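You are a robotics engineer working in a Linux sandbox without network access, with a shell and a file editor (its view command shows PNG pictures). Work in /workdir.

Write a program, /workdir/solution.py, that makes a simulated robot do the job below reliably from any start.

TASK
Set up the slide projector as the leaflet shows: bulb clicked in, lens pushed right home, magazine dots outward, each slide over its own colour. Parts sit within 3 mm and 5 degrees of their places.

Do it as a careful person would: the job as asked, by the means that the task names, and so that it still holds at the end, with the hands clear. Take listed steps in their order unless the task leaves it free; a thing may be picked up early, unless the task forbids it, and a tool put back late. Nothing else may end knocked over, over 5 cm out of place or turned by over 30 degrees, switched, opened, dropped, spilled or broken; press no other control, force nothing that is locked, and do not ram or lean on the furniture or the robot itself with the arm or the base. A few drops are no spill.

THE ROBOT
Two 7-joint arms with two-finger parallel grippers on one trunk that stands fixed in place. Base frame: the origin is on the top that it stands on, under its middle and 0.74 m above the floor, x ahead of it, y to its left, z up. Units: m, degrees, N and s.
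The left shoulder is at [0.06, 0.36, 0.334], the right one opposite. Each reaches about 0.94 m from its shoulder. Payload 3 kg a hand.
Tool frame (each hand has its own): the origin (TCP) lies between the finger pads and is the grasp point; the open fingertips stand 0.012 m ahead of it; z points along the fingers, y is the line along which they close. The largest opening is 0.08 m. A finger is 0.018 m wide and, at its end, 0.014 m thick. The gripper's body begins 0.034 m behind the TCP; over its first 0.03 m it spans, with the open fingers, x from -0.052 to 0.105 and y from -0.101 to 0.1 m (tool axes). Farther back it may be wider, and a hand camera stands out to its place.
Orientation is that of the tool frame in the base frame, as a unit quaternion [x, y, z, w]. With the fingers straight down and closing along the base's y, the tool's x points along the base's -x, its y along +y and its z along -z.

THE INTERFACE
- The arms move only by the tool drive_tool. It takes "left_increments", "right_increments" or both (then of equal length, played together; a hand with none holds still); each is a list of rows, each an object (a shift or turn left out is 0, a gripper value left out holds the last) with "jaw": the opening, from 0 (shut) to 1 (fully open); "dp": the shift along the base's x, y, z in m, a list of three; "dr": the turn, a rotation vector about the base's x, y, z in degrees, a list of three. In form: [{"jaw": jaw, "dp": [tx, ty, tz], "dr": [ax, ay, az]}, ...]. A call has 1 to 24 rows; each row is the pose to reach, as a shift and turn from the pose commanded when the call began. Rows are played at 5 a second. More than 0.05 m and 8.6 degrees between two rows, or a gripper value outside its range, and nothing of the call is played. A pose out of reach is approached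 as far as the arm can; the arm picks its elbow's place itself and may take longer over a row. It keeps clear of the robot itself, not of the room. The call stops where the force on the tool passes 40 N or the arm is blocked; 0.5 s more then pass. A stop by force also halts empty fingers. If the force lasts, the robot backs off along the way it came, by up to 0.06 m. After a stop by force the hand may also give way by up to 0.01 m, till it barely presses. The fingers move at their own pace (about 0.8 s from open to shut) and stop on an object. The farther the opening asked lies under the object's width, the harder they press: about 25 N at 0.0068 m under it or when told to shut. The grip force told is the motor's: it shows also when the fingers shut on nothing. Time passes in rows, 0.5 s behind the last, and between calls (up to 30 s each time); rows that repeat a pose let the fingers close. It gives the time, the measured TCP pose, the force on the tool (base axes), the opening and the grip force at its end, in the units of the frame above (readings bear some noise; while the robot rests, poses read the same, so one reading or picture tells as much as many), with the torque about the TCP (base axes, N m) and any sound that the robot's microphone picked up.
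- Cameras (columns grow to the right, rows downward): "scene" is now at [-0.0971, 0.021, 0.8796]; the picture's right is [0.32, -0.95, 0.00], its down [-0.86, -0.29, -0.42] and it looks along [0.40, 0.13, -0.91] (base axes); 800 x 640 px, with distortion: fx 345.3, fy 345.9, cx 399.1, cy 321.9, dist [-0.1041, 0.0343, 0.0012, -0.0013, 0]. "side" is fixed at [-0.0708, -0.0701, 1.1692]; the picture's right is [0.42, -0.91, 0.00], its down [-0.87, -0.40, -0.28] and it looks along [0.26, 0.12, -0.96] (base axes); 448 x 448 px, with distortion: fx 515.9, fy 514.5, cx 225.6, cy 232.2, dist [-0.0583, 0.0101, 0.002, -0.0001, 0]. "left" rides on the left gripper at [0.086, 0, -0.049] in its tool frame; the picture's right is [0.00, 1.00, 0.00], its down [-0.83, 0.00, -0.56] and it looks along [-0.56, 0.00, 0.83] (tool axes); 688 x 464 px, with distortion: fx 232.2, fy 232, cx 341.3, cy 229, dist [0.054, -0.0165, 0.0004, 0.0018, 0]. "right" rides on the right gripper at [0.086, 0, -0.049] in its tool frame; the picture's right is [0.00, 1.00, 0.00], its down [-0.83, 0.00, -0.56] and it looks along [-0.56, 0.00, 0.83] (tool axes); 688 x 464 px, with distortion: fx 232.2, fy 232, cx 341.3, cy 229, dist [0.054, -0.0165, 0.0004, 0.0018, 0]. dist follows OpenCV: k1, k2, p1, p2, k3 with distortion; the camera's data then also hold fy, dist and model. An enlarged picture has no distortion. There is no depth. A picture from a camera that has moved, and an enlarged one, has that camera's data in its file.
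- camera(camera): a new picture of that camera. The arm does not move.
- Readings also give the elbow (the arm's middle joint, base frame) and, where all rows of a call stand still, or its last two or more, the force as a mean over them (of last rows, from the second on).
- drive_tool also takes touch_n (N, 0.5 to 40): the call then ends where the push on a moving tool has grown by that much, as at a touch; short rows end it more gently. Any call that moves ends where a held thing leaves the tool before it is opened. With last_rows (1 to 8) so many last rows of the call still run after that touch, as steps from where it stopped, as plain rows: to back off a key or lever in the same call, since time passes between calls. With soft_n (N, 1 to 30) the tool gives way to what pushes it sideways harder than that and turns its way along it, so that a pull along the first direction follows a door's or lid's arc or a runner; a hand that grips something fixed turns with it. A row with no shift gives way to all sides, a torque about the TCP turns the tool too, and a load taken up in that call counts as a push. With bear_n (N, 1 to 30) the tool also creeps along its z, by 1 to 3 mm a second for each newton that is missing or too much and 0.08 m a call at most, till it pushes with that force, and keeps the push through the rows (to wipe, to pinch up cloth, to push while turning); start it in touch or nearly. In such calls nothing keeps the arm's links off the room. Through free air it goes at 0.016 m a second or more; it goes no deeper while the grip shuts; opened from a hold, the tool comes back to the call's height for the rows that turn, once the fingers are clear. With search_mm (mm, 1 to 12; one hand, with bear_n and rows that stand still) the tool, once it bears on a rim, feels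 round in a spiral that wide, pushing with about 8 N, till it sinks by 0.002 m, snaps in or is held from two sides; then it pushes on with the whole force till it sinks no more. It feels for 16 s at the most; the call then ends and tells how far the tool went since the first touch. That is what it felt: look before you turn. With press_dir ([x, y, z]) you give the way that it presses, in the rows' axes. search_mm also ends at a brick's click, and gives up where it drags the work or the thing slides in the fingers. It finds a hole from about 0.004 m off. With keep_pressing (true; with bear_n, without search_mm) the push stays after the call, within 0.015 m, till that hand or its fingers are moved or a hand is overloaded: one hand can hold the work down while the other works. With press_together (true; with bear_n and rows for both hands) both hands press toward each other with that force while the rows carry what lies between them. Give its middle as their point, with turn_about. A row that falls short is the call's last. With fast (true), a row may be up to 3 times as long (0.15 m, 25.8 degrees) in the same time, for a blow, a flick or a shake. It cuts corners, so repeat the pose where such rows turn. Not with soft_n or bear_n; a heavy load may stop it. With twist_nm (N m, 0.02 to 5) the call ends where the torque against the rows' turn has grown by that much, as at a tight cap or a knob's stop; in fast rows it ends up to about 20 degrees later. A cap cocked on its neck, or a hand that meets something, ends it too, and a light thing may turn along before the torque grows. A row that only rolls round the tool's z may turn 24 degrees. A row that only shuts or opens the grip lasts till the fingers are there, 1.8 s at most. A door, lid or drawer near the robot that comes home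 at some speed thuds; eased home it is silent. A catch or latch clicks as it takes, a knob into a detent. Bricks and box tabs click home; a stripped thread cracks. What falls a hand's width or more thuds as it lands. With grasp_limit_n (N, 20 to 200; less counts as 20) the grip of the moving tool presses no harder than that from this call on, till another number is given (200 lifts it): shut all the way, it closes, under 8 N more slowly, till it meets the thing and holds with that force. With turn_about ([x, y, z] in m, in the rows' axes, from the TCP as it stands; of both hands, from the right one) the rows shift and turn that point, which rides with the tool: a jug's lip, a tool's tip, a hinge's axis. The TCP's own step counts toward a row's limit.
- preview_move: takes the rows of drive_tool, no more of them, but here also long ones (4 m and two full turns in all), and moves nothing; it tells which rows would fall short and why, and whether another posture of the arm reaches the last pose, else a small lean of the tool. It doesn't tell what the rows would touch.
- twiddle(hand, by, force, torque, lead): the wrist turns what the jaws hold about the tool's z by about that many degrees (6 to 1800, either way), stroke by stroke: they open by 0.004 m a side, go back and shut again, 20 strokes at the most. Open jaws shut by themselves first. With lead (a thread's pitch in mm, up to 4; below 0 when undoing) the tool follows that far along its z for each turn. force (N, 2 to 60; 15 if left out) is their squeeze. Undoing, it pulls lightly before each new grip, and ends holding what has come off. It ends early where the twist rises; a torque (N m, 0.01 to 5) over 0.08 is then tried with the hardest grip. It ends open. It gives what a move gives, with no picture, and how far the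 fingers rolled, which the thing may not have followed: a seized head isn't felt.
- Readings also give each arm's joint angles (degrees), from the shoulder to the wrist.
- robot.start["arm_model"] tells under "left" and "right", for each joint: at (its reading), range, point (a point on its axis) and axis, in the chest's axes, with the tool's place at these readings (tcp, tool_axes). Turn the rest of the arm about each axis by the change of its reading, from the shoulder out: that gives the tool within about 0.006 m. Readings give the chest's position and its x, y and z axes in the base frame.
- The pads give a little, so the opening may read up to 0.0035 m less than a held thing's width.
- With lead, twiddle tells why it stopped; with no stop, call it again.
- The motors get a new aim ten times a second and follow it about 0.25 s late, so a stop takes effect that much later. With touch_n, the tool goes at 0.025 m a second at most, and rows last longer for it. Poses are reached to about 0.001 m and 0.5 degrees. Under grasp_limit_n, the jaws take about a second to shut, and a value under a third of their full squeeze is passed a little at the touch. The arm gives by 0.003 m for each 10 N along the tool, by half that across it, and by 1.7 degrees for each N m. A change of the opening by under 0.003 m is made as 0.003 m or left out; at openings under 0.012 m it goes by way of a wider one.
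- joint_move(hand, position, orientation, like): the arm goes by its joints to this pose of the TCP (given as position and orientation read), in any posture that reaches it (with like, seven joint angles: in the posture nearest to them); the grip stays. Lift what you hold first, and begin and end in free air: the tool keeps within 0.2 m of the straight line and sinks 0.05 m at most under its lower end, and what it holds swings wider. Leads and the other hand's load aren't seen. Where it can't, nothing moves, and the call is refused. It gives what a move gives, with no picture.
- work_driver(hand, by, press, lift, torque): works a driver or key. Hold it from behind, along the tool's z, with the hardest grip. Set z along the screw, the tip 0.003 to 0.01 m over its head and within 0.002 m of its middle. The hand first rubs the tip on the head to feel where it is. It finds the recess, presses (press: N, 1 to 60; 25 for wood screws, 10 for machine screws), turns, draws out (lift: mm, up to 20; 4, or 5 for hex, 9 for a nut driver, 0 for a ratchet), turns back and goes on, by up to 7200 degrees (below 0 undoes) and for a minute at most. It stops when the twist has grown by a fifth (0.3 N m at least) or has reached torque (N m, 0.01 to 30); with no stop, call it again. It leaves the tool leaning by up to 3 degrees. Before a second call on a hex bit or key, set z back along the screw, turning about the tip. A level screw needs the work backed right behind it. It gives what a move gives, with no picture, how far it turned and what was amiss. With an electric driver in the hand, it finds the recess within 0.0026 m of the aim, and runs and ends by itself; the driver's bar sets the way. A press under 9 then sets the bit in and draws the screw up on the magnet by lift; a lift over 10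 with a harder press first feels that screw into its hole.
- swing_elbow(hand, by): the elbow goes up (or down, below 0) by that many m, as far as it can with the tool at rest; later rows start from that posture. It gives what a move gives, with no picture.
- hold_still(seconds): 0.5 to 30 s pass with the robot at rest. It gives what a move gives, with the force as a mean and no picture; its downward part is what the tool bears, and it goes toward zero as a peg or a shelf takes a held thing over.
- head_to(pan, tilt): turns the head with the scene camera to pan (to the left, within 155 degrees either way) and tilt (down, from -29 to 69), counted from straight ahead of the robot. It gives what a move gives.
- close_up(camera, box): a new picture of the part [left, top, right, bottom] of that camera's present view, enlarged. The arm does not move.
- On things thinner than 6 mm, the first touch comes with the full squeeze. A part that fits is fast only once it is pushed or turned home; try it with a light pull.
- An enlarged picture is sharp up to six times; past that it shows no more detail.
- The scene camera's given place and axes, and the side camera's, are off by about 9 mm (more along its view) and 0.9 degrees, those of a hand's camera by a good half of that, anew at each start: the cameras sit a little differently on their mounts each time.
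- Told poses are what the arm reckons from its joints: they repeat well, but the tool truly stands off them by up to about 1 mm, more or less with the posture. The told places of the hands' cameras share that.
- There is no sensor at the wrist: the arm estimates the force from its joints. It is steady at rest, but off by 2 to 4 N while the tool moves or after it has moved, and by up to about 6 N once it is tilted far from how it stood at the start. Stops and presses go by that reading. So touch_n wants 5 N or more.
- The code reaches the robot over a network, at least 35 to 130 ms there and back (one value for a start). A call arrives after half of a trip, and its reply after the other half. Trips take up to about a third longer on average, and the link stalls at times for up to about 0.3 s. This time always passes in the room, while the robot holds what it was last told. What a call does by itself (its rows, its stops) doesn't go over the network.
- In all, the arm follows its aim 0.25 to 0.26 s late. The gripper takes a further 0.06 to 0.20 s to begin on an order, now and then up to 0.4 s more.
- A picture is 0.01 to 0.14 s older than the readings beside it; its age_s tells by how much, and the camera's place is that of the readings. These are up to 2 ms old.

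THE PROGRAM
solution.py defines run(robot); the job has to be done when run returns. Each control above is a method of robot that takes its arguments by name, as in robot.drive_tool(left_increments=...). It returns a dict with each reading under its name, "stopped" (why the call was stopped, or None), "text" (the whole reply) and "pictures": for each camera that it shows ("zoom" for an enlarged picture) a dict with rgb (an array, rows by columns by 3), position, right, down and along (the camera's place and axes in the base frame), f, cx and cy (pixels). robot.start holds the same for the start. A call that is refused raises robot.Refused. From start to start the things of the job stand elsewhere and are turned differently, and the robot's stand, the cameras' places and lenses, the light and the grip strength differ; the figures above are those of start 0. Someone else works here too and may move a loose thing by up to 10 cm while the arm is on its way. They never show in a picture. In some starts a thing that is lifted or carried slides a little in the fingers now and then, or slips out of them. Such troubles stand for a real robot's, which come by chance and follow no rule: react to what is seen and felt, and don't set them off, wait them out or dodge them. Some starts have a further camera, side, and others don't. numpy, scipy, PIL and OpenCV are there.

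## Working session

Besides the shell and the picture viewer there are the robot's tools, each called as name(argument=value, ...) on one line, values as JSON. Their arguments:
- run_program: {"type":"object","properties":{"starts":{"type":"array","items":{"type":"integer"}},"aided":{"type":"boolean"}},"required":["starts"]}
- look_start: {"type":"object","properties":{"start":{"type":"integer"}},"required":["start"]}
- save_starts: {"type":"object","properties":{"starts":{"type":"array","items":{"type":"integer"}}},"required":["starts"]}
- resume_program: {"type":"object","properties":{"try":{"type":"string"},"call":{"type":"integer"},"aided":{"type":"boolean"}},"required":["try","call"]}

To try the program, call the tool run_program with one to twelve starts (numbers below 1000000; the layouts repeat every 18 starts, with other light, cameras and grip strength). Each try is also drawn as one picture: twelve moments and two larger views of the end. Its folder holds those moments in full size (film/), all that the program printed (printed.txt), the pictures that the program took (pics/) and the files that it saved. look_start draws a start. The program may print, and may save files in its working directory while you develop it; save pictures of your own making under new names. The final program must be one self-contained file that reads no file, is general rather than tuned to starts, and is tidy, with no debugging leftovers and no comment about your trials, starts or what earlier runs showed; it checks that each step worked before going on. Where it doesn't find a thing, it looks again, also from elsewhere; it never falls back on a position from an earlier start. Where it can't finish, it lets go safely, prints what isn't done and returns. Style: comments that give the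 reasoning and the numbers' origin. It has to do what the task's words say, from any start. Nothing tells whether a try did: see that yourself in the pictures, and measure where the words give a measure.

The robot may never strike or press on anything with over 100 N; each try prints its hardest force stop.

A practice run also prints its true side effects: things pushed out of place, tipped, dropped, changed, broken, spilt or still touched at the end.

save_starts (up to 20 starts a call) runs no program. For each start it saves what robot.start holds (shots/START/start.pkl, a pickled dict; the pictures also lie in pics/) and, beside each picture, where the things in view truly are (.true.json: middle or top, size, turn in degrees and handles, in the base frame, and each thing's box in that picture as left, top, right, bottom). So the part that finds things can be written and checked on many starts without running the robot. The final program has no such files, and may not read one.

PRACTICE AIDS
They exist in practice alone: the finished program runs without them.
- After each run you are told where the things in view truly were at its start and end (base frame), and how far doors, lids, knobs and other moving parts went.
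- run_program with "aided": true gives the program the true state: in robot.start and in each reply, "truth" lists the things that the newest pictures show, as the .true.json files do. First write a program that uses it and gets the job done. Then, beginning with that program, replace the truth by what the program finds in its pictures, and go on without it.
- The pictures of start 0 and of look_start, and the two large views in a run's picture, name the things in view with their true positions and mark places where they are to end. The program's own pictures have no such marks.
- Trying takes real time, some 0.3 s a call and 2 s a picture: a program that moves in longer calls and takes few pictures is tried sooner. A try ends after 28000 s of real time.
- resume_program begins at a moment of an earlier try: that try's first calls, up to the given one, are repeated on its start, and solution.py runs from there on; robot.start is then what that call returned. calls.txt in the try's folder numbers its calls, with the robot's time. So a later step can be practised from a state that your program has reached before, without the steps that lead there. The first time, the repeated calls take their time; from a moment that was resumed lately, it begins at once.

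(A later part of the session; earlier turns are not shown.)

run_program(starts=[504,505,506,507,508,509])

```text
start 504: the program ran to its end; ended at 945 s after 592 calls; force stops 0; side effects: none; picture: runs/059_start504/film.png
truly, at the start (base frame, m): slide projector middle [0.215, 0.152, 0.059], turned -6.0 degrees; condenser lens middle [0.21, 0.4, 0.03], turned -82.0 degrees; heat filter middle [0.216, 0.356, 0.03], turned -82.0 degrees; lamp house cover middle [0.343, 0.424, 0.048], turned -12.0 degrees; projection lens middle [0.347, -0.053, 0.028], turned -145.0 degrees; slide magazine middle [0.382, -0.212, 0.014], turned 105.0 degrees; red slide middle [0.189, -0.155, 0.029], turned -62.0 degrees; white slide middle [0.138, -0.06, 0.029], turned -62.0 degrees; blue slide middle [0.206, -0.187, 0.029], turned -62.0 degrees; yellow slide middle [0.155, -0.092, 0.029], turned -62.0 degrees; green slide middle [0.172, -0.124, 0.029], turned -62.0 degrees; projector bulb middle [0.315, 0.535, 0.014], turned 85.0 degrees; lamp block middle [0.21, 0.495, 0.01], turned -90.0 degrees
truly, at the end (base frame, m): slide projector middle [0.215, 0.152, 0.059], turned -6.0 degrees; condenser lens middle [0.166, 0.2, 0.084], turned -6.0 degrees; heat filter middle [0.202, 0.197, 0.084], turned -6.0 degrees; lamp house cover middle [0.166, 0.199, 0.098], turned -6.0 degrees; projection lens middle [0.294, 0.186, 0.083], turned -6.0 degrees; slide magazine middle [0.21, 0.099, 0.064], turned -6.0 degrees; red slide middle [0.167, 0.103, 0.079], turned -6.0 degrees; white slide middle [0.189, 0.102, 0.079], turned -6.0 degrees; blue slide middle [0.211, 0.098, 0.079], turned -6.0 degrees; yellow slide middle [0.232, 0.098, 0.079],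 turned -6.0 degrees; green slide middle [0.254, 0.095, 0.079], turned -6.0 degrees; projector bulb middle [0.127, 0.204, 0.088], turned 2.0 degrees; lamp block middle [0.21, 0.495, 0.01], turned -90.0 degrees
Setback: the yellow slide seems to have slipped.
Setback: the green slide seems to have slipped.
The projector is set up.

start 505: the program ran to its end; ended at 804 s after 519 calls; force stops 0; side effects: none; picture: runs/059_start505/film.png
truly, at the start (base frame, m): slide projector middle [0.288, 0.007, 0.059], turned -74.0 degrees; condenser lens middle [0.256, 0.244, 0.03], turned -93.0 degrees; heat filter middle [0.254, 0.2, 0.03], turned -93.0 degrees; lamp house cover middle [0.367, 0.328, 0.048], turned -89.0 degrees; projection lens middle [0.357, -0.192, 0.023], turned 94.0 degrees; slide magazine middle [0.385, -0.448, 0.014], turned 116.0 degrees; red slide middle [0.262, -0.343, 0.029], turned -71.0 degrees; white slide middle [0.226, -0.242, 0.029], turned -71.0 degrees; blue slide middle [0.274, -0.377, 0.029], turned -71.0 degrees; yellow slide middle [0.238, -0.276, 0.029], turned -71.0 degrees; green slide middle [0.25, -0.31, 0.029], turned -71.0 degrees; projector bulb middle [0.176, 0.28, 0.014], turned 34.0 degrees; leaflet middle [0.588, -0.028, 0.133], turned -88.0 degrees; lens cradle middle [0.425, -0.225, 0.008], turned -90.0 degrees; slide rack middle [0.25, -0.31, 0.009], turned -71.0 degrees; glass rack middle [0.255, 0.222, 0.01], turned -93.0 degrees
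truly, at the end (base frame, m): slide projector middle [0.288, 0.007, 0.059], turned -74.0 degrees; condenser lens middle [0.314, 0.071, 0.084], turned -74.0 degrees; heat filter middle [0.325, 0.036, 0.084], turned -75.0 degrees; lamp house cover middle [0.314, 0.071, 0.098], turned -74.0 degrees; projection lens middle [0.349, -0.054, 0.083], turned -74.0 degrees; slide magazine middle [0.236, -0.008, 0.064], turned -74.0 degrees; red slide middle [0.224, 0.034, 0.079], turned -74.0 degrees; white slide middle [0.23, 0.013, 0.079], turned -74.0 degrees; blue slide middle [0.235, -0.008, 0.079], turned -74.0 degrees; yellow slide middle [0.242, -0.029, 0.079], turned -74.0 degrees; green slide middle [0.247, -0.051, 0.079], turned -74.0 degrees; projector bulb middle [0.303, 0.108, 0.088], turned 49.0 degrees
Setback: the bulb has slipped.
Setback: the left arm would come too near the robot.
Setback: the blue slide seems to have slipped.
Setback: the green slide seems to have slipped.
The projector is set up.

start 506: the program ran to its end; ended at 741 s after 471 calls; force stops 0; side effects: none; picture: runs/059_start506/film.png
truly, at the start (base frame, m): slide projector middle [0.271, 0.219, 0.059], turned -100.0 degrees; condenser lens middle [0.188, 0.45, 0.03], turned -85.0 degrees; heat filter middle [0.193, 0.406, 0.03], turned -85.0 degrees; lamp house cover middle [0.405, 0.547, 0.048], turned 1.0 degrees; projection lens middle [0.458, 0.084, 0.023], turned 111.0 degrees; slide magazine middle [0.506, -0.188, 0.014], turned 43.0 degrees; red slide middle [0.167, -0.084, 0.029], turned -103.0 degrees; white slide middle [0.192, 0.021, 0.029], turned -103.0 degrees; blue slide middle [0.159, -0.119, 0.029], turned -103.0 degrees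; yellow slide middle [0.184, -0.014, 0.029], turned -103.0 degrees; green slide middle [0.175, -0.049, 0.029], turned -103.0 degrees; projector bulb middle [0.107, 0.464, 0.014], turned -14.0 degrees; leaflet middle [0.648, 0.183, 0.133], turned -90.0 degrees; lens cradle middle [0.425, -0.025, 0.008], turned -90.0 degrees; lamp block middle [0.26, 0.545, 0.01], turned -90.0 degrees; glass rack middle [0.191, 0.428, 0.01], turned -85.0 degrees
truly, at the end (base frame, m): slide projector middle [0.271, 0.219, 0.059], turned -100.0 degrees; condenser lens middle [0.322, 0.265, 0.084], turned -100.0 degrees; heat filter middle [0.316, 0.229, 0.084], turned -100.0 degrees; lamp house cover middle [0.322, 0.265, 0.098], turned -100.0 degrees; projection lens middle [0.299, 0.138, 0.083], turned -100.0 degrees; slide magazine middle [0.218, 0.227, 0.064], turned -100.0 degrees; red slide middle [0.226, 0.27, 0.079], turned -100.0 degrees; white slide middle [0.221, 0.249, 0.079], turned -100.0 degrees; blue slide middle [0.217, 0.227, 0.079], turned -100.0 degrees; yellow slide middle [0.214, 0.206, 0.079], turned -100.0 degrees; green slide middle [0.211, 0.184, 0.079], turned -100.0 degrees; projector bulb middle [0.328, 0.303, 0.088], turned 34.0 degrees; lamp block middle [0.26, 0.545, 0.01], turned -90.0 degrees; glass rack middle [0.191, 0.428, 0.01], turned -85.0 degrees
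The projector is set up.

start 507: the program ran to its end; ended at 838 s after 507 calls; force stops 0; side effects: none; picture: runs/059_start507/film.png
truly, at the start (base frame, m): slide projector middle [0.331, 0.11, 0.059], turned -107.0 degrees; condenser lens middle [0.188, 0.349, 0.03], turned -57.0 degrees; heat filter middle [0.211, 0.312, 0.03], turned -57.0 degrees; lamp house cover middle [0.44, 0.365, 0.048], turned 116.0 degrees; projection lens middle [0.363, -0.119, 0.028], turned 176.0 degrees; slide magazine middle [0.466, -0.329, 0.014], turned 71.0 degrees; red slide middle [0.209, -0.178, 0.029], turned -120.0 degrees; white slide middle [0.263, -0.084, 0.029], turned -120.0 degrees; blue slide middle [0.191, -0.209, 0.029], turned -120.0 degrees; yellow slide middle [0.245, -0.115, 0.029], turned -120.0 degrees; green slide middle [0.227, -0.147, 0.029], turned -120.0 degrees; projector bulb middle [0.336, 0.467, 0.014], turned -13.0 degrees; leaflet middle [0.641, 0.078, 0.133], turned -94.0 degrees; glass rack middle [0.2, 0.33, 0.01], turned -57.0 degrees
truly, at the end (base frame, m): slide projector middle [0.331, 0.11, 0.059], turned -107.0 degrees; condenser lens middle [0.388, 0.149, 0.084], turned -107.0 degrees; heat filter middle [0.377, 0.115, 0.084], turned -107.0 degrees; lamp house cover middle [0.387, 0.151, 0.098], turned 73.0 degrees; projection lens middle [0.349, 0.026, 0.083], turned -107.0 degrees; slide magazine middle [0.28, 0.126, 0.064], turned -108.0 degrees; red slide middle [0.293, 0.168, 0.079], turned -108.0 degrees; white slide middle [0.287, 0.147, 0.079], turned -108.0 degrees; blue slide middle [0.281, 0.125, 0.079], turned -108.0 degrees; yellow slide middle [0.274, 0.105, 0.079], turned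 -108.0 degrees; green slide middle [0.267, 0.084, 0.079], turned -108.0 degrees; projector bulb middle [0.399, 0.187, 0.088], turned -26.0 degrees; lamp block middle [0.271, 0.46, 0.01], turned -121.0 degrees
Setback: the right arm didn't get there: stopped (right hand): the held thing left the tool; the commanded pose is now the measured one.
The projector is set up.

start 508: the program ran to its end; ended at 769 s after 500 calls; force stops 0; side effects: none; picture: runs/059_start508/film.png
truly, at the start (base frame, m): slide projector middle [0.2, 0.019, 0.059], turned 10.0 degrees; condenser lens middle [0.218, 0.247, 0.03], turned -104.0 degrees; heat filter middle [0.207, 0.204, 0.03], turned -104.0 degrees; lamp house cover middle [0.321, 0.271, 0.048], turned -89.0 degrees; projection lens middle [0.333, -0.193, 0.03], turned -79.0 degrees; slide magazine middle [0.459, -0.253, 0.014], turned -12.0 degrees; red slide middle [0.241, -0.255, 0.029], turned -73.0 degrees; white slide middle [0.209, -0.152, 0.029], turned -73.0 degrees; blue slide middle [0.251, -0.289, 0.029], turned -73.0 degrees; yellow slide middle [0.22, -0.186, 0.029], turned -73.0 degrees; green slide middle [0.23, -0.22, 0.029], turned -73.0 degrees; projector bulb middle [0.332, 0.445, 0.014], turned 127.0 degrees; leaflet middle [0.519, 0.062, 0.133], turned -90.0 degrees; glass rack middle [0.213, 0.226, 0.01], turned -104.0 degrees; lens cradle middle [0.334, -0.197, 0.008], turned -79.0 degrees; lamp block middle [0.21, 0.395, 0.01], turned -90.0 degrees
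truly, at the end (base frame, m): slide projector middle [0.2, 0.019, 0.059], turned 10.0 degrees; condenser lens middle [0.14, 0.052, 0.084], turned 10.0 degrees; heat filter middle [0.175, 0.058, 0.084], turned 10.0 degrees; lamp house cover middle [0.139, 0.052, 0.098], turned 10.0 degrees; projection lens middle [0.267, 0.073, 0.083], turned 10.0 degrees; slide magazine middle [0.209, -0.035, 0.064], turned 9.0 degrees; red slide middle [0.166, -0.042, 0.079], turned 9.0 degrees; white slide middle [0.187, -0.038, 0.079], turned 9.0 degrees; blue slide middle [0.21, -0.034, 0.079], turned 9.0 degrees; yellow slide middle [0.231, -0.03, 0.079], turned 9.0 degrees; green slide middle [0.253, -0.028, 0.079], turned 9.0 degrees; projector bulb middle [0.101, 0.044, 0.088], turned 18.0 degrees
Setback: the left arm would come too near the robot.
The projector is set up.

start 509: the program ran to its end; ended at 696 s after 472 calls; force stops 0; side effects: none; picture: runs/059_start509/film.png
truly, at the start (base frame, m): slide projector middle [0.253, -0.03, 0.059], turned 4.0 degrees; condenser lens middle [0.205, 0.252, 0.03], turned -115.0 degrees; heat filter middle [0.186, 0.213, 0.03], turned -115.0 degrees; lamp house cover middle [0.393, 0.203, 0.048], turned -77.0 degrees; projection lens middle [0.518, -0.281, 0.023], turned 64.0 degrees; slide magazine middle [0.409, -0.422, 0.014], turned -63.0 degrees; red slide middle [0.267, -0.294, 0.029], turned -93.0 degrees; white slide middle [0.272, -0.186, 0.029], turned -93.0 degrees; blue slide middle [0.266, -0.33, 0.029], turned -93.0 degrees; yellow slide middle [0.271, -0.222, 0.029], turned -93.0 degrees; green slide middle [0.269, -0.258, 0.029], turned -93.0 degrees; projector bulb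 middle [0.39, 0.378, 0.014], turned 172.0 degrees; leaflet middle [0.627, 0.027, 0.133], turned -95.0 degrees; lens cradle middle [0.425, -0.225, 0.008], turned -90.0 degrees; slide rack middle [0.269, -0.258, 0.009], turned -93.0 degrees
truly, at the end (base frame, m): slide projector middle [0.253, -0.03, 0.059], turned 4.0 degrees; condenser lens middle [0.196, 0.008, 0.084], turned 4.0 degrees; heat filter middle [0.232, 0.011, 0.084], turned 4.0 degrees; lamp house cover middle [0.195, 0.009, 0.098], turned 4.0 degrees; projection lens middle [0.325, 0.017, 0.083], turned 4.0 degrees; slide magazine middle [0.257, -0.084, 0.064], turned 4.0 degrees; red slide middle [0.213, -0.086, 0.079], turned 4.0 degrees; white slide middle [0.236, -0.086, 0.079], turned 4.0 degrees; blue slide middle [0.258, -0.083, 0.079], turned 4.0 degrees; yellow slide middle [0.28, -0.083, 0.079], turned 4.0 degrees; green slide middle [0.301, -0.082, 0.079], turned 4.0 degrees; projector bulb middle [0.157, 0.005, 0.088], turned -27.0 degrees
Setback: the red slide seems to have slipped.
Setback: the left hand didn't get there: stopped in row 8 (left hand): the held thing left the tool; the commanded pose is now the measured one.
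The projector is set up.
```

View /workdir/runs/059_start507/film.png

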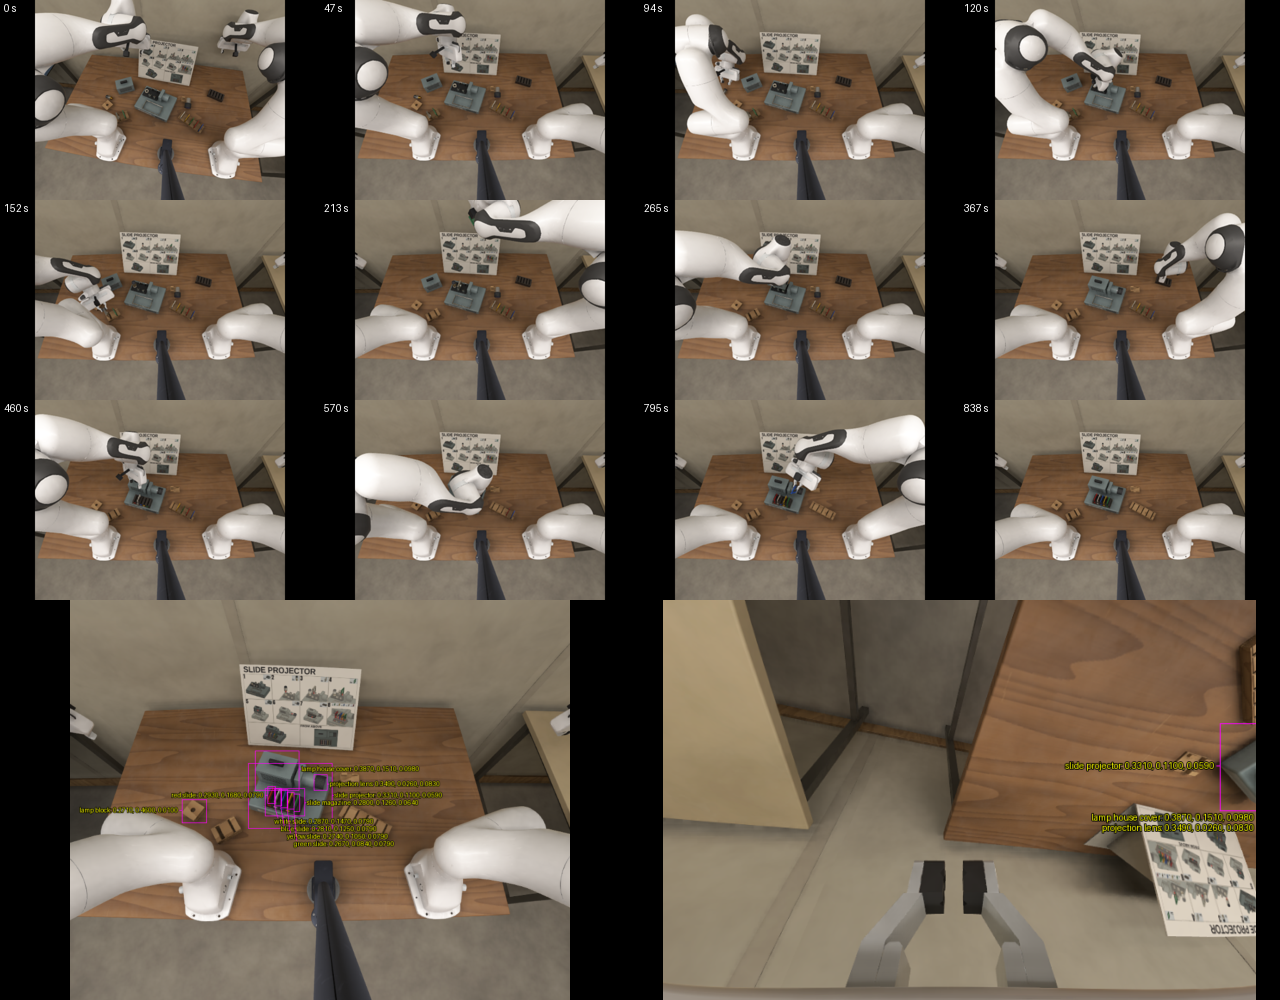

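```bash
cd /workdir && ls runs/059_start507 && cat runs/059_start507/printed.txt
```

```text
calls.txt
film
film.png
pics
printed.txt
solution.py
Setback: the right arm didn't get there: stopped (right hand): the held thing left the tool; the commanded pose is now the measured one.
The projector is set up.
```

run_program(starts=[510,511,512,513,514,515,516,517,518,519,520,521])

```text
start 510: the program ran to its end; ended at 1050 s after 708 calls; force stops 1, the hardest at 40 N; side effects: none; picture: runs/060_start510/film.png
truly, at the start (base frame, m): slide projector middle [0.309, -0.217, 0.059], turned -93.0 degrees; condenser lens middle [0.18, 0.016, 0.03], turned -108.0 degrees; heat filter middle [0.167, -0.026, 0.03], turned -108.0 degrees; lamp house cover middle [0.373, 0.08, 0.048], turned 81.0 degrees; projection lens middle [0.5, -0.444, 0.023], turned 91.0 degrees; slide magazine middle [0.448, -0.571, 0.014], turned 59.0 degrees; red slide middle [0.271, -0.519, 0.029], turned -85.0 degrees; white slide middle [0.261, -0.412, 0.029], turned -85.0 degrees; blue slide middle [0.275, -0.555, 0.029], turned -85.0 degrees; yellow slide middle [0.265, -0.448, 0.029], turned -85.0 degrees; green slide middle [0.268, -0.483, 0.029], turned -85.0 degrees; projector bulb middle [0.111, 0.185, 0.014], turned -165.0 degrees; leaflet middle [0.611, -0.172, 0.133], turned -88.0 degrees; lens cradle middle [0.425, -0.425, 0.008], turned -90.0 degrees; slide rack middle [0.268, -0.483, 0.009], turned -85.0 degrees
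truly, at the end (base frame, m): slide projector middle [0.309, -0.217, 0.059], turned -93.0 degrees; condenser lens middle [0.354, -0.164, 0.084], turned -93.0 degrees; heat filter middle [0.352, -0.2, 0.084], turned -93.0 degrees; lamp house cover middle [0.353, -0.164, 0.098], turned 87.0 degrees; projection lens middle [0.348, -0.294, 0.083], turned -92.0 degrees; slide magazine middle [0.255, -0.214, 0.064], turned -93.0 degrees; red slide middle [0.259, -0.171, 0.079], turned -93.0 degrees; white slide middle [0.257, -0.193, 0.079], turned -93.0 degrees; blue slide middle [0.256, -0.215, 0.079], turned -94.0 degrees; yellow slide middle [0.255, -0.237, 0.079], turned -93.0 degrees; green slide middle [0.254, -0.259, 0.079], turned -93.0 degrees; projector bulb middle [0.355, -0.126, 0.088], turned 121.0 degrees; slide rack middle [0.268, -0.484, 0.009], turned -85.0 degrees; lens cradle middle [0.425, -0.425, 0.008], turned -90.0 degrees
Setback: the bulb seems to have slipped.
Setback: something is in the way of the fingers at the lens.
Setback: the right arm didn't get there: stopped (right hand): the force on the tool passed its limit at 40 N (the readings are from after the stop); the commanded pose is now the measured one.
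Setback: the green slide seems to have slipped.
Setback: the yellow slide seems to have slipped.
The projector is set up.

start 511: the program ran to its end; ended at 698 s after 454 calls; force stops 0; side effects: none; picture: runs/060_start511/film.png
truly, at the start (base frame, m): slide projector middle [0.233, 0.094, 0.059], turned -25.0 degrees; condenser lens middle [0.298, 0.364, 0.03], turned -112.0 degrees; heat filter middle [0.281, 0.323, 0.03], turned -112.0 degrees; lamp house cover middle [0.445, 0.424, 0.048], turned -27.0 degrees; projection lens middle [0.328, -0.139, 0.03], turned -113.0 degrees; slide magazine middle [0.326, -0.308, 0.014], turned -147.0 degrees; red slide middle [0.177, -0.232, 0.029], turned -77.0 degrees; white slide middle [0.152, -0.126, 0.029], turned -77.0 degrees; blue slide middle [0.185, -0.267, 0.029], turned -77.0 degrees; yellow slide middle [0.161, -0.161, 0.029], turned -77.0 degrees; green slide middle [0.169, -0.197, 0.029], turned -77.0 degrees; projector bulb middle [0.035, 0.508, 0.014], turned -17.0 degrees; leaflet middle [0.531, 0.091, 0.133], turned -96.0 degrees; lens cradle middle [0.326, -0.143, 0.008], turned -113.0 degrees; glass rack middle [0.29, 0.344, 0.01], turned -112.0 degrees
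truly, at the end (base frame, m): slide projector middle [0.233, 0.094, 0.059], turned -25.0 degrees; condenser lens middle [0.202, 0.155, 0.084], turned -25.0 degrees; heat filter middle [0.234, 0.139, 0.084], turned -25.0 degrees; lamp house cover middle [0.201, 0.155, 0.098], turned -25.0 degrees; projection lens middle [0.319, 0.1, 0.083], turned -25.0 degrees; slide magazine middle [0.21, 0.044, 0.064], turned -25.0 degrees; red slide middle [0.17, 0.062, 0.079], turned 155.0 degrees; white slide middle [0.191, 0.054, 0.079], turned -25.0 degrees; blue slide middle [0.211, 0.045, 0.079], turned -25.0 degrees; yellow slide middle [0.23, 0.035, 0.079], turned -25.0 degrees; green slide middle [0.251, 0.027, 0.079], turned -25.0 degrees
Setback: the left arm would come too near the robot.
Setback: the left arm would come too near the robot.
The projector is set up.

start 512: the program ran to its end; ended at 612 s after 423 calls; force stops 0; side effects: none; picture: runs/060_start512/film.png
truly, at the start (base frame, m): slide projector middle [0.287, 0.183, 0.059], turned -8.0 degrees; condenser lens middle [0.257, 0.405, 0.03], turned -57.0 degrees; heat filter middle [0.281, 0.368, 0.03], turned -57.0 degrees; lamp house cover middle [0.412, 0.446, 0.048], turned -62.0 degrees; projection lens middle [0.463, -0.007, 0.03], turned -93.0 degrees; slide magazine middle [0.387, -0.141, 0.014], turned 21.0 degrees; red slide middle [0.25, -0.096, 0.029], turned -62.0 degrees; white slide middle [0.199, -0.001, 0.029], turned -62.0 degrees; blue slide middle [0.267, -0.128, 0.029], turned -62.0 degrees; yellow slide middle [0.216, -0.032, 0.029], turned -62.0 degrees; green slide middle [0.233, -0.064, 0.029], turned -62.0 degrees; lens cradle middle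 [0.463, -0.011, 0.008], turned -93.0 degrees; leaflet middle [0.631, 0.257, 0.133], turned -92.0 degrees; glass rack middle [0.269, 0.387, 0.01], turned -57.0 degrees; lamp block middle [0.26, 0.545, 0.01], turned -90.0 degrees; slide rack middle [0.233, -0.064, 0.009], turned -62.0 degrees
truly, at the end (base frame, m): slide projector middle [0.287, 0.183, 0.059], turned -8.0 degrees; condenser lens middle [0.239, 0.232, 0.084], turned -8.0 degrees; heat filter middle [0.275, 0.227, 0.084], turned -8.0 degrees; lamp house cover middle [0.239, 0.231, 0.098], turned -8.0 degrees; projection lens middle [0.367, 0.214, 0.083], turned -8.0 degrees; slide magazine middle [0.279, 0.129, 0.064], turned -8.0 degrees; red slide middle [0.236, 0.135, 0.079], turned -7.0 degrees; white slide middle [0.258, 0.132, 0.079], turned -7.0 degrees; blue slide middle [0.28, 0.129, 0.079], turned -7.0 degrees; yellow slide middle [0.301, 0.126, 0.079], turned -7.0 degrees; green slide middle [0.323, 0.122, 0.079], turned -8.0 degrees; lamp block middle [0.26, 0.545, 0.01], turned -90.0 degrees; glass rack middle [0.269, 0.387, 0.01], turned -57.0 degrees
The projector is set up.

start 513: the program ran to its end; ended at 849 s after 545 calls; force stops 0; side effects: none; picture: runs/060_start513/film.png
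truly, at the start (base frame, m): slide projector middle [0.354, 0.034, 0.059], turned -167.0 degrees; condenser lens middle [0.222, 0.239, 0.03], turned -92.0 degrees; heat filter middle [0.22, 0.195, 0.03], turned -92.0 degrees; lamp house cover middle [0.38, 0.278, 0.048], turned 59.0 degrees; projection lens middle [0.447, -0.154, 0.03], turned -93.0 degrees; slide magazine middle [0.476, -0.282, 0.014], turned 84.0 degrees; red slide middle [0.219, -0.3, 0.029], turned -54.0 degrees; white slide middle [0.154, -0.213, 0.029], turned -54.0 degrees; blue slide middle [0.24, -0.329, 0.029], turned -54.0 degrees; yellow slide middle [0.176, -0.242, 0.029], turned -54.0 degrees; green slide middle [0.197, -0.271, 0.029], turned -54.0 degrees; projector bulb middle [0.139, 0.213, 0.014], turned -74.0 degrees; leaflet middle [0.632, 0.007, 0.133], turned -91.0 degrees; lens cradle middle [0.446, -0.158, 0.008], turned -93.0 degrees; slide rack middle [0.197, -0.271, 0.009], turned -54.0 degrees
truly, at the end (base frame, m): slide projector middle [0.354, 0.034, 0.059], turned -167.0 degrees; condenser lens middle [0.416, 0.005, 0.084], turned -167.0 degrees; heat filter middle [0.382, -0.002, 0.084], turned -167.0 degrees; lamp house cover middle [0.417, 0.005, 0.098], turned 13.0 degrees; projection lens middle [0.291, -0.024, 0.083], turned -167.0 degrees; slide magazine middle [0.342, 0.087, 0.064], turned -167.0 degrees; red slide middle [0.385, 0.097, 0.079], turned 13.0 degrees; white slide middle [0.364, 0.092, 0.079], turned 13.0 degrees; blue slide middle [0.342, 0.086, 0.079], turned -167.0 degrees; yellow slide middle [0.321, 0.081, 0.079], turned -167.0 degrees; green slide middle [0.3, 0.077, 0.079], turned -167.0 degrees; projector bulb middle [0.454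, 0.014, 0.088], turned 42.0 degrees
Setback: something is in the way of the fingers at the bulb.
Setback: the fingers missed the magazine.
Setback: the left arm would come too near the robot.
Setback: the left arm would come too near the robot.
Setback: the left arm would come too near the robot.
The projector is set up.

start 514: the program ran to its end; ended at 638 s after 429 calls; force stops 0; side effects: none; picture: runs/060_start514/film.png
truly, at the start (base frame, m): slide projector middle [0.293, 0.167, 0.059], turned -100.0 degrees; condenser lens middle [0.197, 0.397, 0.03], turned -98.0 degrees; heat filter middle [0.191, 0.353, 0.03], turned -98.0 degrees; lamp house cover middle [0.388, 0.451, 0.048], turned -168.0 degrees; projection lens middle [0.472, 0.02, 0.023], turned -10.0 degrees; slide magazine middle [0.546, -0.215, 0.014], turned 114.0 degrees; red slide middle [0.28, -0.171, 0.029], turned -104.0 degrees; white slide middle [0.307, -0.066, 0.029], turned -104.0 degrees; blue slide middle [0.272, -0.206, 0.029], turned -104.0 degrees; yellow slide middle [0.298, -0.101, 0.029], turned -104.0 degrees; green slide middle [0.289, -0.136, 0.029], turned -104.0 degrees; projector bulb middle [0.325, 0.581, 0.014], turned -95.0 degrees; lamp block middle [0.26, 0.495, 0.01], turned -90.0 degrees; leaflet middle [0.628, 0.206, 0.133], turned -90.0 degrees; glass rack middle [0.194, 0.375, 0.01], turned -98.0 degrees
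truly, at the end (base frame, m): slide projector middle [0.293, 0.167, 0.059], turned -100.0 degrees; condenser lens middle [0.343, 0.213, 0.084], turned -100.0 degrees; heat filter middle [0.337, 0.178, 0.084], turned -100.0 degrees; lamp house cover middle [0.342, 0.213, 0.098], turned 80.0 degrees; projection lens middle [0.322, 0.086, 0.083], turned -99.0 degrees; slide magazine middle [0.239, 0.176, 0.064], turned -100.0 degrees; red slide middle [0.247, 0.22, 0.079], turned -100.0 degrees; white slide middle [0.243, 0.198, 0.079], turned -100.0 degrees; blue slide middle [0.24, 0.176, 0.079], turned -99.0 degrees; yellow slide middle [0.236, 0.154, 0.079], turned -100.0 degrees; green slide middle [0.232, 0.132, 0.079], turned -100.0 degrees; projector bulb middle [0.349, 0.251, 0.088], turned 56.0 degrees; lamp block middle [0.26, 0.495, 0.01], turned -90.0 degrees
The projector is set up.

start 515: the program ran to its end; ended at 1512 s after 943 calls; force stops 0; side effects: none; picture: runs/060_start515/film.png
truly, at the start (base frame, m): slide projector middle [0.317, 0.22, 0.059], turned -101.0 degrees; condenser lens middle [0.226, 0.459, 0.03], turned -74.0 degrees; heat filter middle [0.238, 0.416, 0.03], turned -74.0 degrees; lamp house cover middle [0.395, 0.544, 0.048], turned 174.0 degrees; projection lens middle [0.426, 0.017, 0.03], turned -84.0 degrees; slide magazine middle [0.585, -0.105, 0.014], turned 45.0 degrees; red slide middle [0.309, -0.129, 0.029], turned -78.0 degrees; white slide middle [0.287, -0.024, 0.029], turned -78.0 degrees; blue slide middle [0.317, -0.165, 0.029], turned -78.0 degrees; yellow slide middle [0.295, -0.059, 0.029], turned -78.0 degrees; green slide middle [0.302, -0.094, 0.029], turned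 -78.0 degrees; projector bulb middle [0.143, 0.566, 0.014], turned 111.0 degrees; lens cradle middle [0.426, 0.013, 0.008], turned -84.0 degrees; leaflet middle [0.576, 0.247, 0.133], turned -89.0 degrees; slide rack middle [0.302, -0.094, 0.009], turned -78.0 degrees; glass rack middle [0.232, 0.438, 0.01], turned -74.0 degrees
truly, at the end (base frame, m): slide projector middle [0.317, 0.22, 0.059], turned -101.0 degrees; condenser lens middle [0.369, 0.265, 0.084], turned -101.0 degrees; heat filter middle [0.362, 0.23, 0.084], turned -101.0 degrees; lamp house cover middle [0.37, 0.266, 0.098], turned 79.0 degrees; projection lens middle [0.344, 0.138, 0.083], turned -101.0 degrees; slide magazine middle [0.264, 0.231, 0.064], turned -101.0 degrees; red slide middle [0.273, 0.274, 0.079], turned -102.0 degrees; white slide middle [0.269, 0.252, 0.079], turned -101.0 degrees; blue slide middle [0.264, 0.232, 0.079], turned -102.0 degrees; yellow slide middle [0.261, 0.21, 0.079], turned -102.0 degrees; green slide middle [0.256, 0.188, 0.079], turned -102.0 degrees; projector bulb middle [0.376, 0.303, 0.088], turned -91.0 degrees; lamp block middle [0.215, 0.553, 0.01], turned -106.0 degrees; glass rack middle [0.232, 0.437, 0.01], turned -74.0 degrees
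Setback: the bulb isn't to be seen.
Setback: the bulb isn't to be seen.
Setback: the bulb isn't to be seen.
Setback: the bulb isn't to be seen.
Setback: the bulb isn't to be seen.
Setback: the blue slide seems to have slipped.
Setback: the right arm didn't get there: stopped (right hand): the held thing left the tool; the commanded pose is now the measured one.
The projector is set up.

start 516: the program ran to its end; ended at 795 s after 531 calls; force stops 0; side effects: none; picture: runs/060_start516/film.png
truly, at the start (base frame, m): slide projector middle [0.265, 0.019, 0.059], turned -179.0 degrees; condenser lens middle [0.275, 0.215, 0.03], turned -92.0 degrees; heat filter middle [0.273, 0.171, 0.03], turned -92.0 degrees; lamp house cover middle [0.372, 0.291, 0.048], turned 87.0 degrees; projection lens middle [0.439, -0.03, 0.023], turned 105.0 degrees; slide magazine middle [0.49, -0.379, 0.014], turned 20.0 degrees; red slide middle [0.226, -0.292, 0.029], turned -108.0 degrees; white slide middle [0.259, -0.189, 0.029], turned -108.0 degrees; blue slide middle [0.215, -0.327, 0.029], turned -108.0 degrees; yellow slide middle [0.248, -0.224, 0.029], turned -108.0 degrees; green slide middle [0.237, -0.258, 0.029], turned -108.0 degrees; projector bulb middle [0.168, 0.221, 0.014], turned 112.0 degrees; leaflet middle [0.645, -0.029, 0.133], turned -93.0 degrees; lens cradle middle [0.425, -0.225, 0.008], turned -90.0 degrees; glass rack middle [0.274, 0.193, 0.01], turned -92.0 degrees; slide rack middle [0.237, -0.258, 0.009], turned -108.0 degrees
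truly, at the end (base frame, m): slide projector middle [0.265, 0.019, 0.059], turned -179.0 degrees; condenser lens middle [0.32, -0.021, 0.084], turned -178.0 degrees; heat filter middle [0.284, -0.023, 0.084], turned -179.0 degrees; lamp house cover middle [0.32, -0.022, 0.098], turned 1.0 degrees; projection lens middle [0.191, -0.025, 0.083], turned -178.0 degrees; slide magazine middle [0.263, 0.073, 0.064], turned -178.0 degrees; red slide middle [0.307, 0.074, 0.079], turned -178.0 degrees; white slide middle [0.285, 0.074, 0.079], turned -178.0 degrees; blue slide middle [0.263, 0.074, 0.079], turned -178.0 degrees; yellow slide middle [0.24, 0.073, 0.079], turned -178.0 degrees; green slide middle [0.219, 0.071, 0.079], turned -178.0 degrees; projector bulb middle [0.359, -0.021, 0.088], turned 17.0 degrees
Setback: the right hand didn't get there: stopped in row 7 (right hand): the held thing left the tool; the commanded pose is now the measured one.
The projector is set up.

start 517: the program ran to its end; ended at 702 s after 441 calls; force stops 0; side effects: none; picture: runs/060_start517/film.png
truly, at the start (base frame, m): slide projector middle [0.258, -0.123, 0.059], turned 89.0 degrees; condenser lens middle [0.246, 0.115, 0.03], turned -109.0 degrees; heat filter middle [0.232, 0.074, 0.03], turned -109.0 degrees; lamp house cover middle [0.4, 0.178, 0.048], turned -105.0 degrees; projection lens middle [0.424, -0.145, 0.023], turned -112.0 degrees; slide magazine middle [0.487, -0.519, 0.014], turned -129.0 degrees; red slide middle [0.338, -0.412, 0.029], turned -67.0 degrees; white slide middle [0.296, -0.312, 0.029], turned -67.0 degrees; blue slide middle [0.352, -0.445, 0.029], turned -67.0 degrees; yellow slide middle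 [0.31, -0.346, 0.029], turned -67.0 degrees; green slide middle [0.324, -0.379, 0.029], turned -67.0 degrees; projector bulb middle [0.062, 0.238, 0.014], turned 115.0 degrees; leaflet middle [0.638, -0.074, 0.133], turned -85.0 degrees; slide rack middle [0.324, -0.379, 0.009], turned -67.0 degrees; lens cradle middle [0.425, -0.325, 0.008], turned -90.0 degrees
truly, at the end (base frame, m): slide projector middle [0.258, -0.123, 0.059], turned 89.0 degrees; condenser lens middle [0.215, -0.176, 0.084], turned 89.0 degrees; heat filter middle [0.215, -0.14, 0.084], turned 89.0 degrees; lamp house cover middle [0.215, -0.176, 0.098], turned -92.0 degrees; projection lens middle [0.217, -0.047, 0.083], turned 89.0 degrees; slide magazine middle [0.311, -0.124, 0.064], turned 89.0 degrees; red slide middle [0.311, -0.167, 0.079], turned -91.0 degrees; white slide middle [0.312, -0.145, 0.079], turned 89.0 degrees; blue slide middle [0.312, -0.124, 0.079], turned -91.0 degrees; yellow slide middle [0.312, -0.101, 0.079], turned 89.0 degrees; green slide middle [0.313, -0.079, 0.079], turned 89.0 degrees; projector bulb middle [0.214, -0.215, 0.088], turned -33.0 degrees; slide rack middle [0.324, -0.379, 0.009], turned -67.0 degrees
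The projector is set up.

start 518: the program ran to its end; ended at 931 s after 615 calls; force stops 0; side effects: none; picture: runs/060_start518/film.png
truly, at the start (base frame, m): slide projector middle [0.287, 0.065, 0.059], turned 178.0 degrees; condenser lens middle [0.228, 0.265, 0.03], turned -81.0 degrees; heat filter middle [0.235, 0.221, 0.03], turned -81.0 degrees; lamp house cover middle [0.401, 0.257, 0.048], turned 100.0 degrees; projection lens middle [0.415, -0.106, 0.023], turned 92.0 degrees; slide magazine middle [0.448, -0.285, 0.014], turned 93.0 degrees; red slide middle [0.168, -0.253, 0.029], turned -112.0 degrees; white slide middle [0.208, -0.152, 0.029], turned -112.0 degrees; blue slide middle [0.154, -0.286, 0.029], turned -112.0 degrees; yellow slide middle [0.194, -0.186, 0.029], turned -112.0 degrees; green slide middle [0.181, -0.219, 0.029], turned -112.0 degrees; projector bulb middle [0.079, 0.241, 0.014], turned 179.0 degrees; leaflet middle [0.582, 0.014, 0.133], turned -93.0 degrees; glass rack middle [0.231, 0.243, 0.01], turned -81.0 degrees
truly, at the end (base frame, m): slide projector middle [0.287, 0.065, 0.059], turned 178.0 degrees; condenser lens middle [0.34, 0.02, 0.084], turned 178.0 degrees; heat filter middle [0.304, 0.023, 0.084], turned 178.0 degrees; lamp house cover middle [0.342, 0.021, 0.098], turned 178.0 degrees; projection lens middle [0.211, 0.026, 0.083], turned 178.0 degrees; slide magazine middle [0.289, 0.118, 0.064], turned 178.0 degrees; red slide middle [0.333, 0.118, 0.079], turned 178.0 degrees; white slide middle [0.311, 0.118, 0.079], turned 178.0 degrees; blue slide middle [0.289, 0.118, 0.079], turned 178.0 degrees; yellow slide middle [0.267, 0.118, 0.079], turned 178.0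 degrees; green slide middle [0.245, 0.119, 0.079], turned 178.0 degrees; projector bulb middle [0.379, 0.019, 0.088], turned -48.0 degrees
Setback: the left arm didn't get there: row 12 (row 12: the arm would meet the robot's body; short by 0.013 m and 0.0 degrees).
Setback: the right arm didn't get there: stopped (right hand): the held thing left the tool; the commanded pose is now the measured one.
The projector is set up.

start 519: the program ran to its end; ended at 704 s after 465 calls; force stops 0; side effects: none; picture: runs/060_start519/film.png
truly, at the start (base frame, m): slide projector middle [0.304, 0.12, 0.059], turned 100.0 degrees; condenser lens middle [0.333, 0.358, 0.03], turned -101.0 degrees; heat filter middle [0.325, 0.315, 0.03], turned -101.0 degrees; lamp house cover middle [0.425, 0.495, 0.048], turned -123.0 degrees; projection lens middle [0.392, -0.072, 0.023], turned 179.0 degrees; slide magazine middle [0.536, -0.259, 0.014], turned 98.0 degrees; red slide middle [0.236, -0.162, 0.029], turned -125.0 degrees; white slide middle [0.298, -0.074, 0.029], turned -125.0 degrees; blue slide middle [0.215, -0.192, 0.029], turned -125.0 degrees; yellow slide middle [0.277, -0.103, 0.029], turned -125.0 degrees; green slide middle [0.256, -0.133, 0.029], turned -125.0 degrees; leaflet middle [0.615, 0.089, 0.133], turned -96.0 degrees; glass rack middle [0.329, 0.337, 0.01], turned -101.0 degrees; lamp block middle [0.26, 0.445, 0.01], turned -90.0 degrees; lens cradle middle [0.425, -0.125, 0.008], turned -90.0 degrees; slide rack middle [0.256, -0.133, 0.009], turned -125.0 degrees
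truly, at the end (base frame, m): slide projector middle [0.304, 0.12, 0.059], turned 100.0 degrees; condenser lens middle [0.272, 0.06, 0.084], turned 100.0 degrees; heat filter middle [0.266, 0.095, 0.084], turned 100.0 degrees; lamp house cover middle [0.272, 0.059, 0.098], turned 100.0 degrees; projection lens middle [0.249, 0.187, 0.083], turned 100.0 degrees; slide magazine middle [0.358, 0.13, 0.064], turned 100.0 degrees; red slide middle [0.365, 0.086, 0.079], turned 100.0 degrees; white slide middle [0.362, 0.108, 0.079], turned 100.0 degrees; blue slide middle [0.357, 0.129, 0.079], turned 100.0 degrees; yellow slide middle [0.354, 0.152, 0.079], turned 100.0 degrees; green slide middle [0.35, 0.173, 0.079], turned 100.0 degrees; lamp block middle [0.26, 0.445, 0.01], turned -90.0 degrees
The projector is set up.

start 520: the program ran to its end; ended at 817 s after 543 calls; force stops 0; side effects: none; picture: runs/060_start520/film.png
truly, at the start (base frame, m): slide projector middle [0.301, 0.177, 0.059], turned -88.0 degrees; condenser lens middle [0.232, 0.393, 0.03], turned -106.0 degrees; heat filter middle [0.22, 0.351, 0.03], turned -106.0 degrees; lamp house cover middle [0.36, 0.434, 0.048], turned 100.0 degrees; projection lens middle [0.403, -0.007, 0.022], turned 100.0 degrees; slide magazine middle [0.302, -0.242, 0.014], turned 69.0 degrees; red slide middle [0.255, -0.097, 0.029], turned -114.0 degrees; white slide middle [0.3, 0.001, 0.029], turned -114.0 degrees; blue slide middle [0.241, -0.13, 0.029], turned -114.0 degrees; yellow slide middle [0.285, -0.032, 0.029], turned -114.0 degrees; green slide middle [0.27, -0.064, 0.029], turned -114.0 degrees; leaflet middle [0.565, 0.153, 0.133], turned -87.0 degrees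; glass rack middle [0.226, 0.372, 0.01], turned -106.0 degrees; lens cradle middle [0.374, -0.077, 0.008], turned -90.0 degrees; lamp block middle [0.21, 0.495, 0.01], turned -90.0 degrees
truly, at the end (base frame, m): slide projector middle [0.301, 0.177, 0.059], turned -89.0 degrees; condenser lens middle [0.341, 0.231, 0.084], turned -88.0 degrees; heat filter middle [0.343, 0.196, 0.084], turned -88.0 degrees; lamp house cover middle [0.341, 0.232, 0.098], turned 91.0 degrees; projection lens middle [0.345, 0.103, 0.083], turned -88.0 degrees; slide magazine middle [0.246, 0.176, 0.064], turned -88.0 degrees; red slide middle [0.246, 0.22, 0.079], turned -89.0 degrees; white slide middle [0.245, 0.197, 0.079], turned -88.0 degrees; blue slide middle [0.247, 0.175, 0.079], turned -88.0 degrees; yellow slide middle [0.247, 0.154, 0.079], turned -89.0 degrees; green slide middle [0.247, 0.131, 0.079], turned -88.0 degrees; lamp block middle [0.21, 0.495, 0.01], turned -90.0 degrees
Setback: something is in the way of the fingers at the lens.
The projector is set up.

start 521: the program ran to its end; ended at 983 s after 626 calls; force stops 0; side effects: none; picture: runs/060_start521/film.png
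truly, at the start (base frame, m): slide projector middle [0.3, 0.009, 0.059], turned 175.0 degrees; condenser lens middle [0.322, 0.255, 0.03], turned -107.0 degrees; heat filter middle [0.309, 0.213, 0.03], turned -107.0 degrees; lamp house cover middle [0.502, 0.288, 0.048], turned -150.0 degrees; projection lens middle [0.369, -0.178, 0.023], turned -94.0 degrees; slide magazine middle [0.462, -0.397, 0.014], turned 171.0 degrees; red slide middle [0.224, -0.318, 0.029], turned -124.0 degrees; white slide middle [0.285, -0.229, 0.029], turned -124.0 degrees; blue slide middle [0.204, -0.348, 0.029], turned -124.0 degrees; yellow slide middle [0.264, -0.259, 0.029], turned -124.0 degrees; green slide middle [0.244, -0.289, 0.029], turned -124.0 degrees; projector bulb middle [0.079, 0.202, 0.014], turned 110.0 degrees; leaflet middle [0.598, -0.052, 0.133], turned -83.0 degrees; lens cradle middle [0.425, -0.225, 0.008], turned -90.0 degrees; glass rack middle [0.316, 0.234, 0.01], turned -107.0 degrees; slide rack middle [0.244, -0.289, 0.009], turned -124.0 degrees
truly, at the end (base frame, m): slide projector middle [0.3, 0.009, 0.059], turned 175.0 degrees; condenser lens middle [0.351, -0.038, 0.084], turned 175.0 degrees; heat filter middle [0.314, -0.034, 0.084], turned 175.0 degrees; lamp house cover middle [0.352, -0.037, 0.098], turned 175.0 degrees; projection lens middle [0.222, -0.026, 0.083], turned 175.0 degrees; slide magazine middle [0.305, 0.063, 0.064], turned 175.0 degrees; red slide middle [0.349, 0.059, 0.079], turned 175.0 degrees; white slide middle [0.327, 0.06, 0.079], turned 175.0 degrees; blue slide middle [0.305, 0.063, 0.079], turned 175.0 degrees; yellow slide middle [0.283, 0.065, 0.079], turned 175.0 degrees; green slide middle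 [0.262, 0.068, 0.079], turned 174.0 degrees; projector bulb middle [0.389, -0.041, 0.088], turned -42.0 degrees
Setback: the left arm finds no way.
Setback: something is in the way of the fingers at the lens.
Setback: something is in the way of the fingers at the lens.
Setback: the left hand didn't get there: stopped in row 8 (left hand): the held thing left the tool; the commanded pose is now the measured one.
Setback: the left hand didn't get there: stopped in row 6 (left hand): the held thing left the tool; the commanded pose is now the measured one.
Setback: the blue slide seems to have slipped.
The projector is set up.
```

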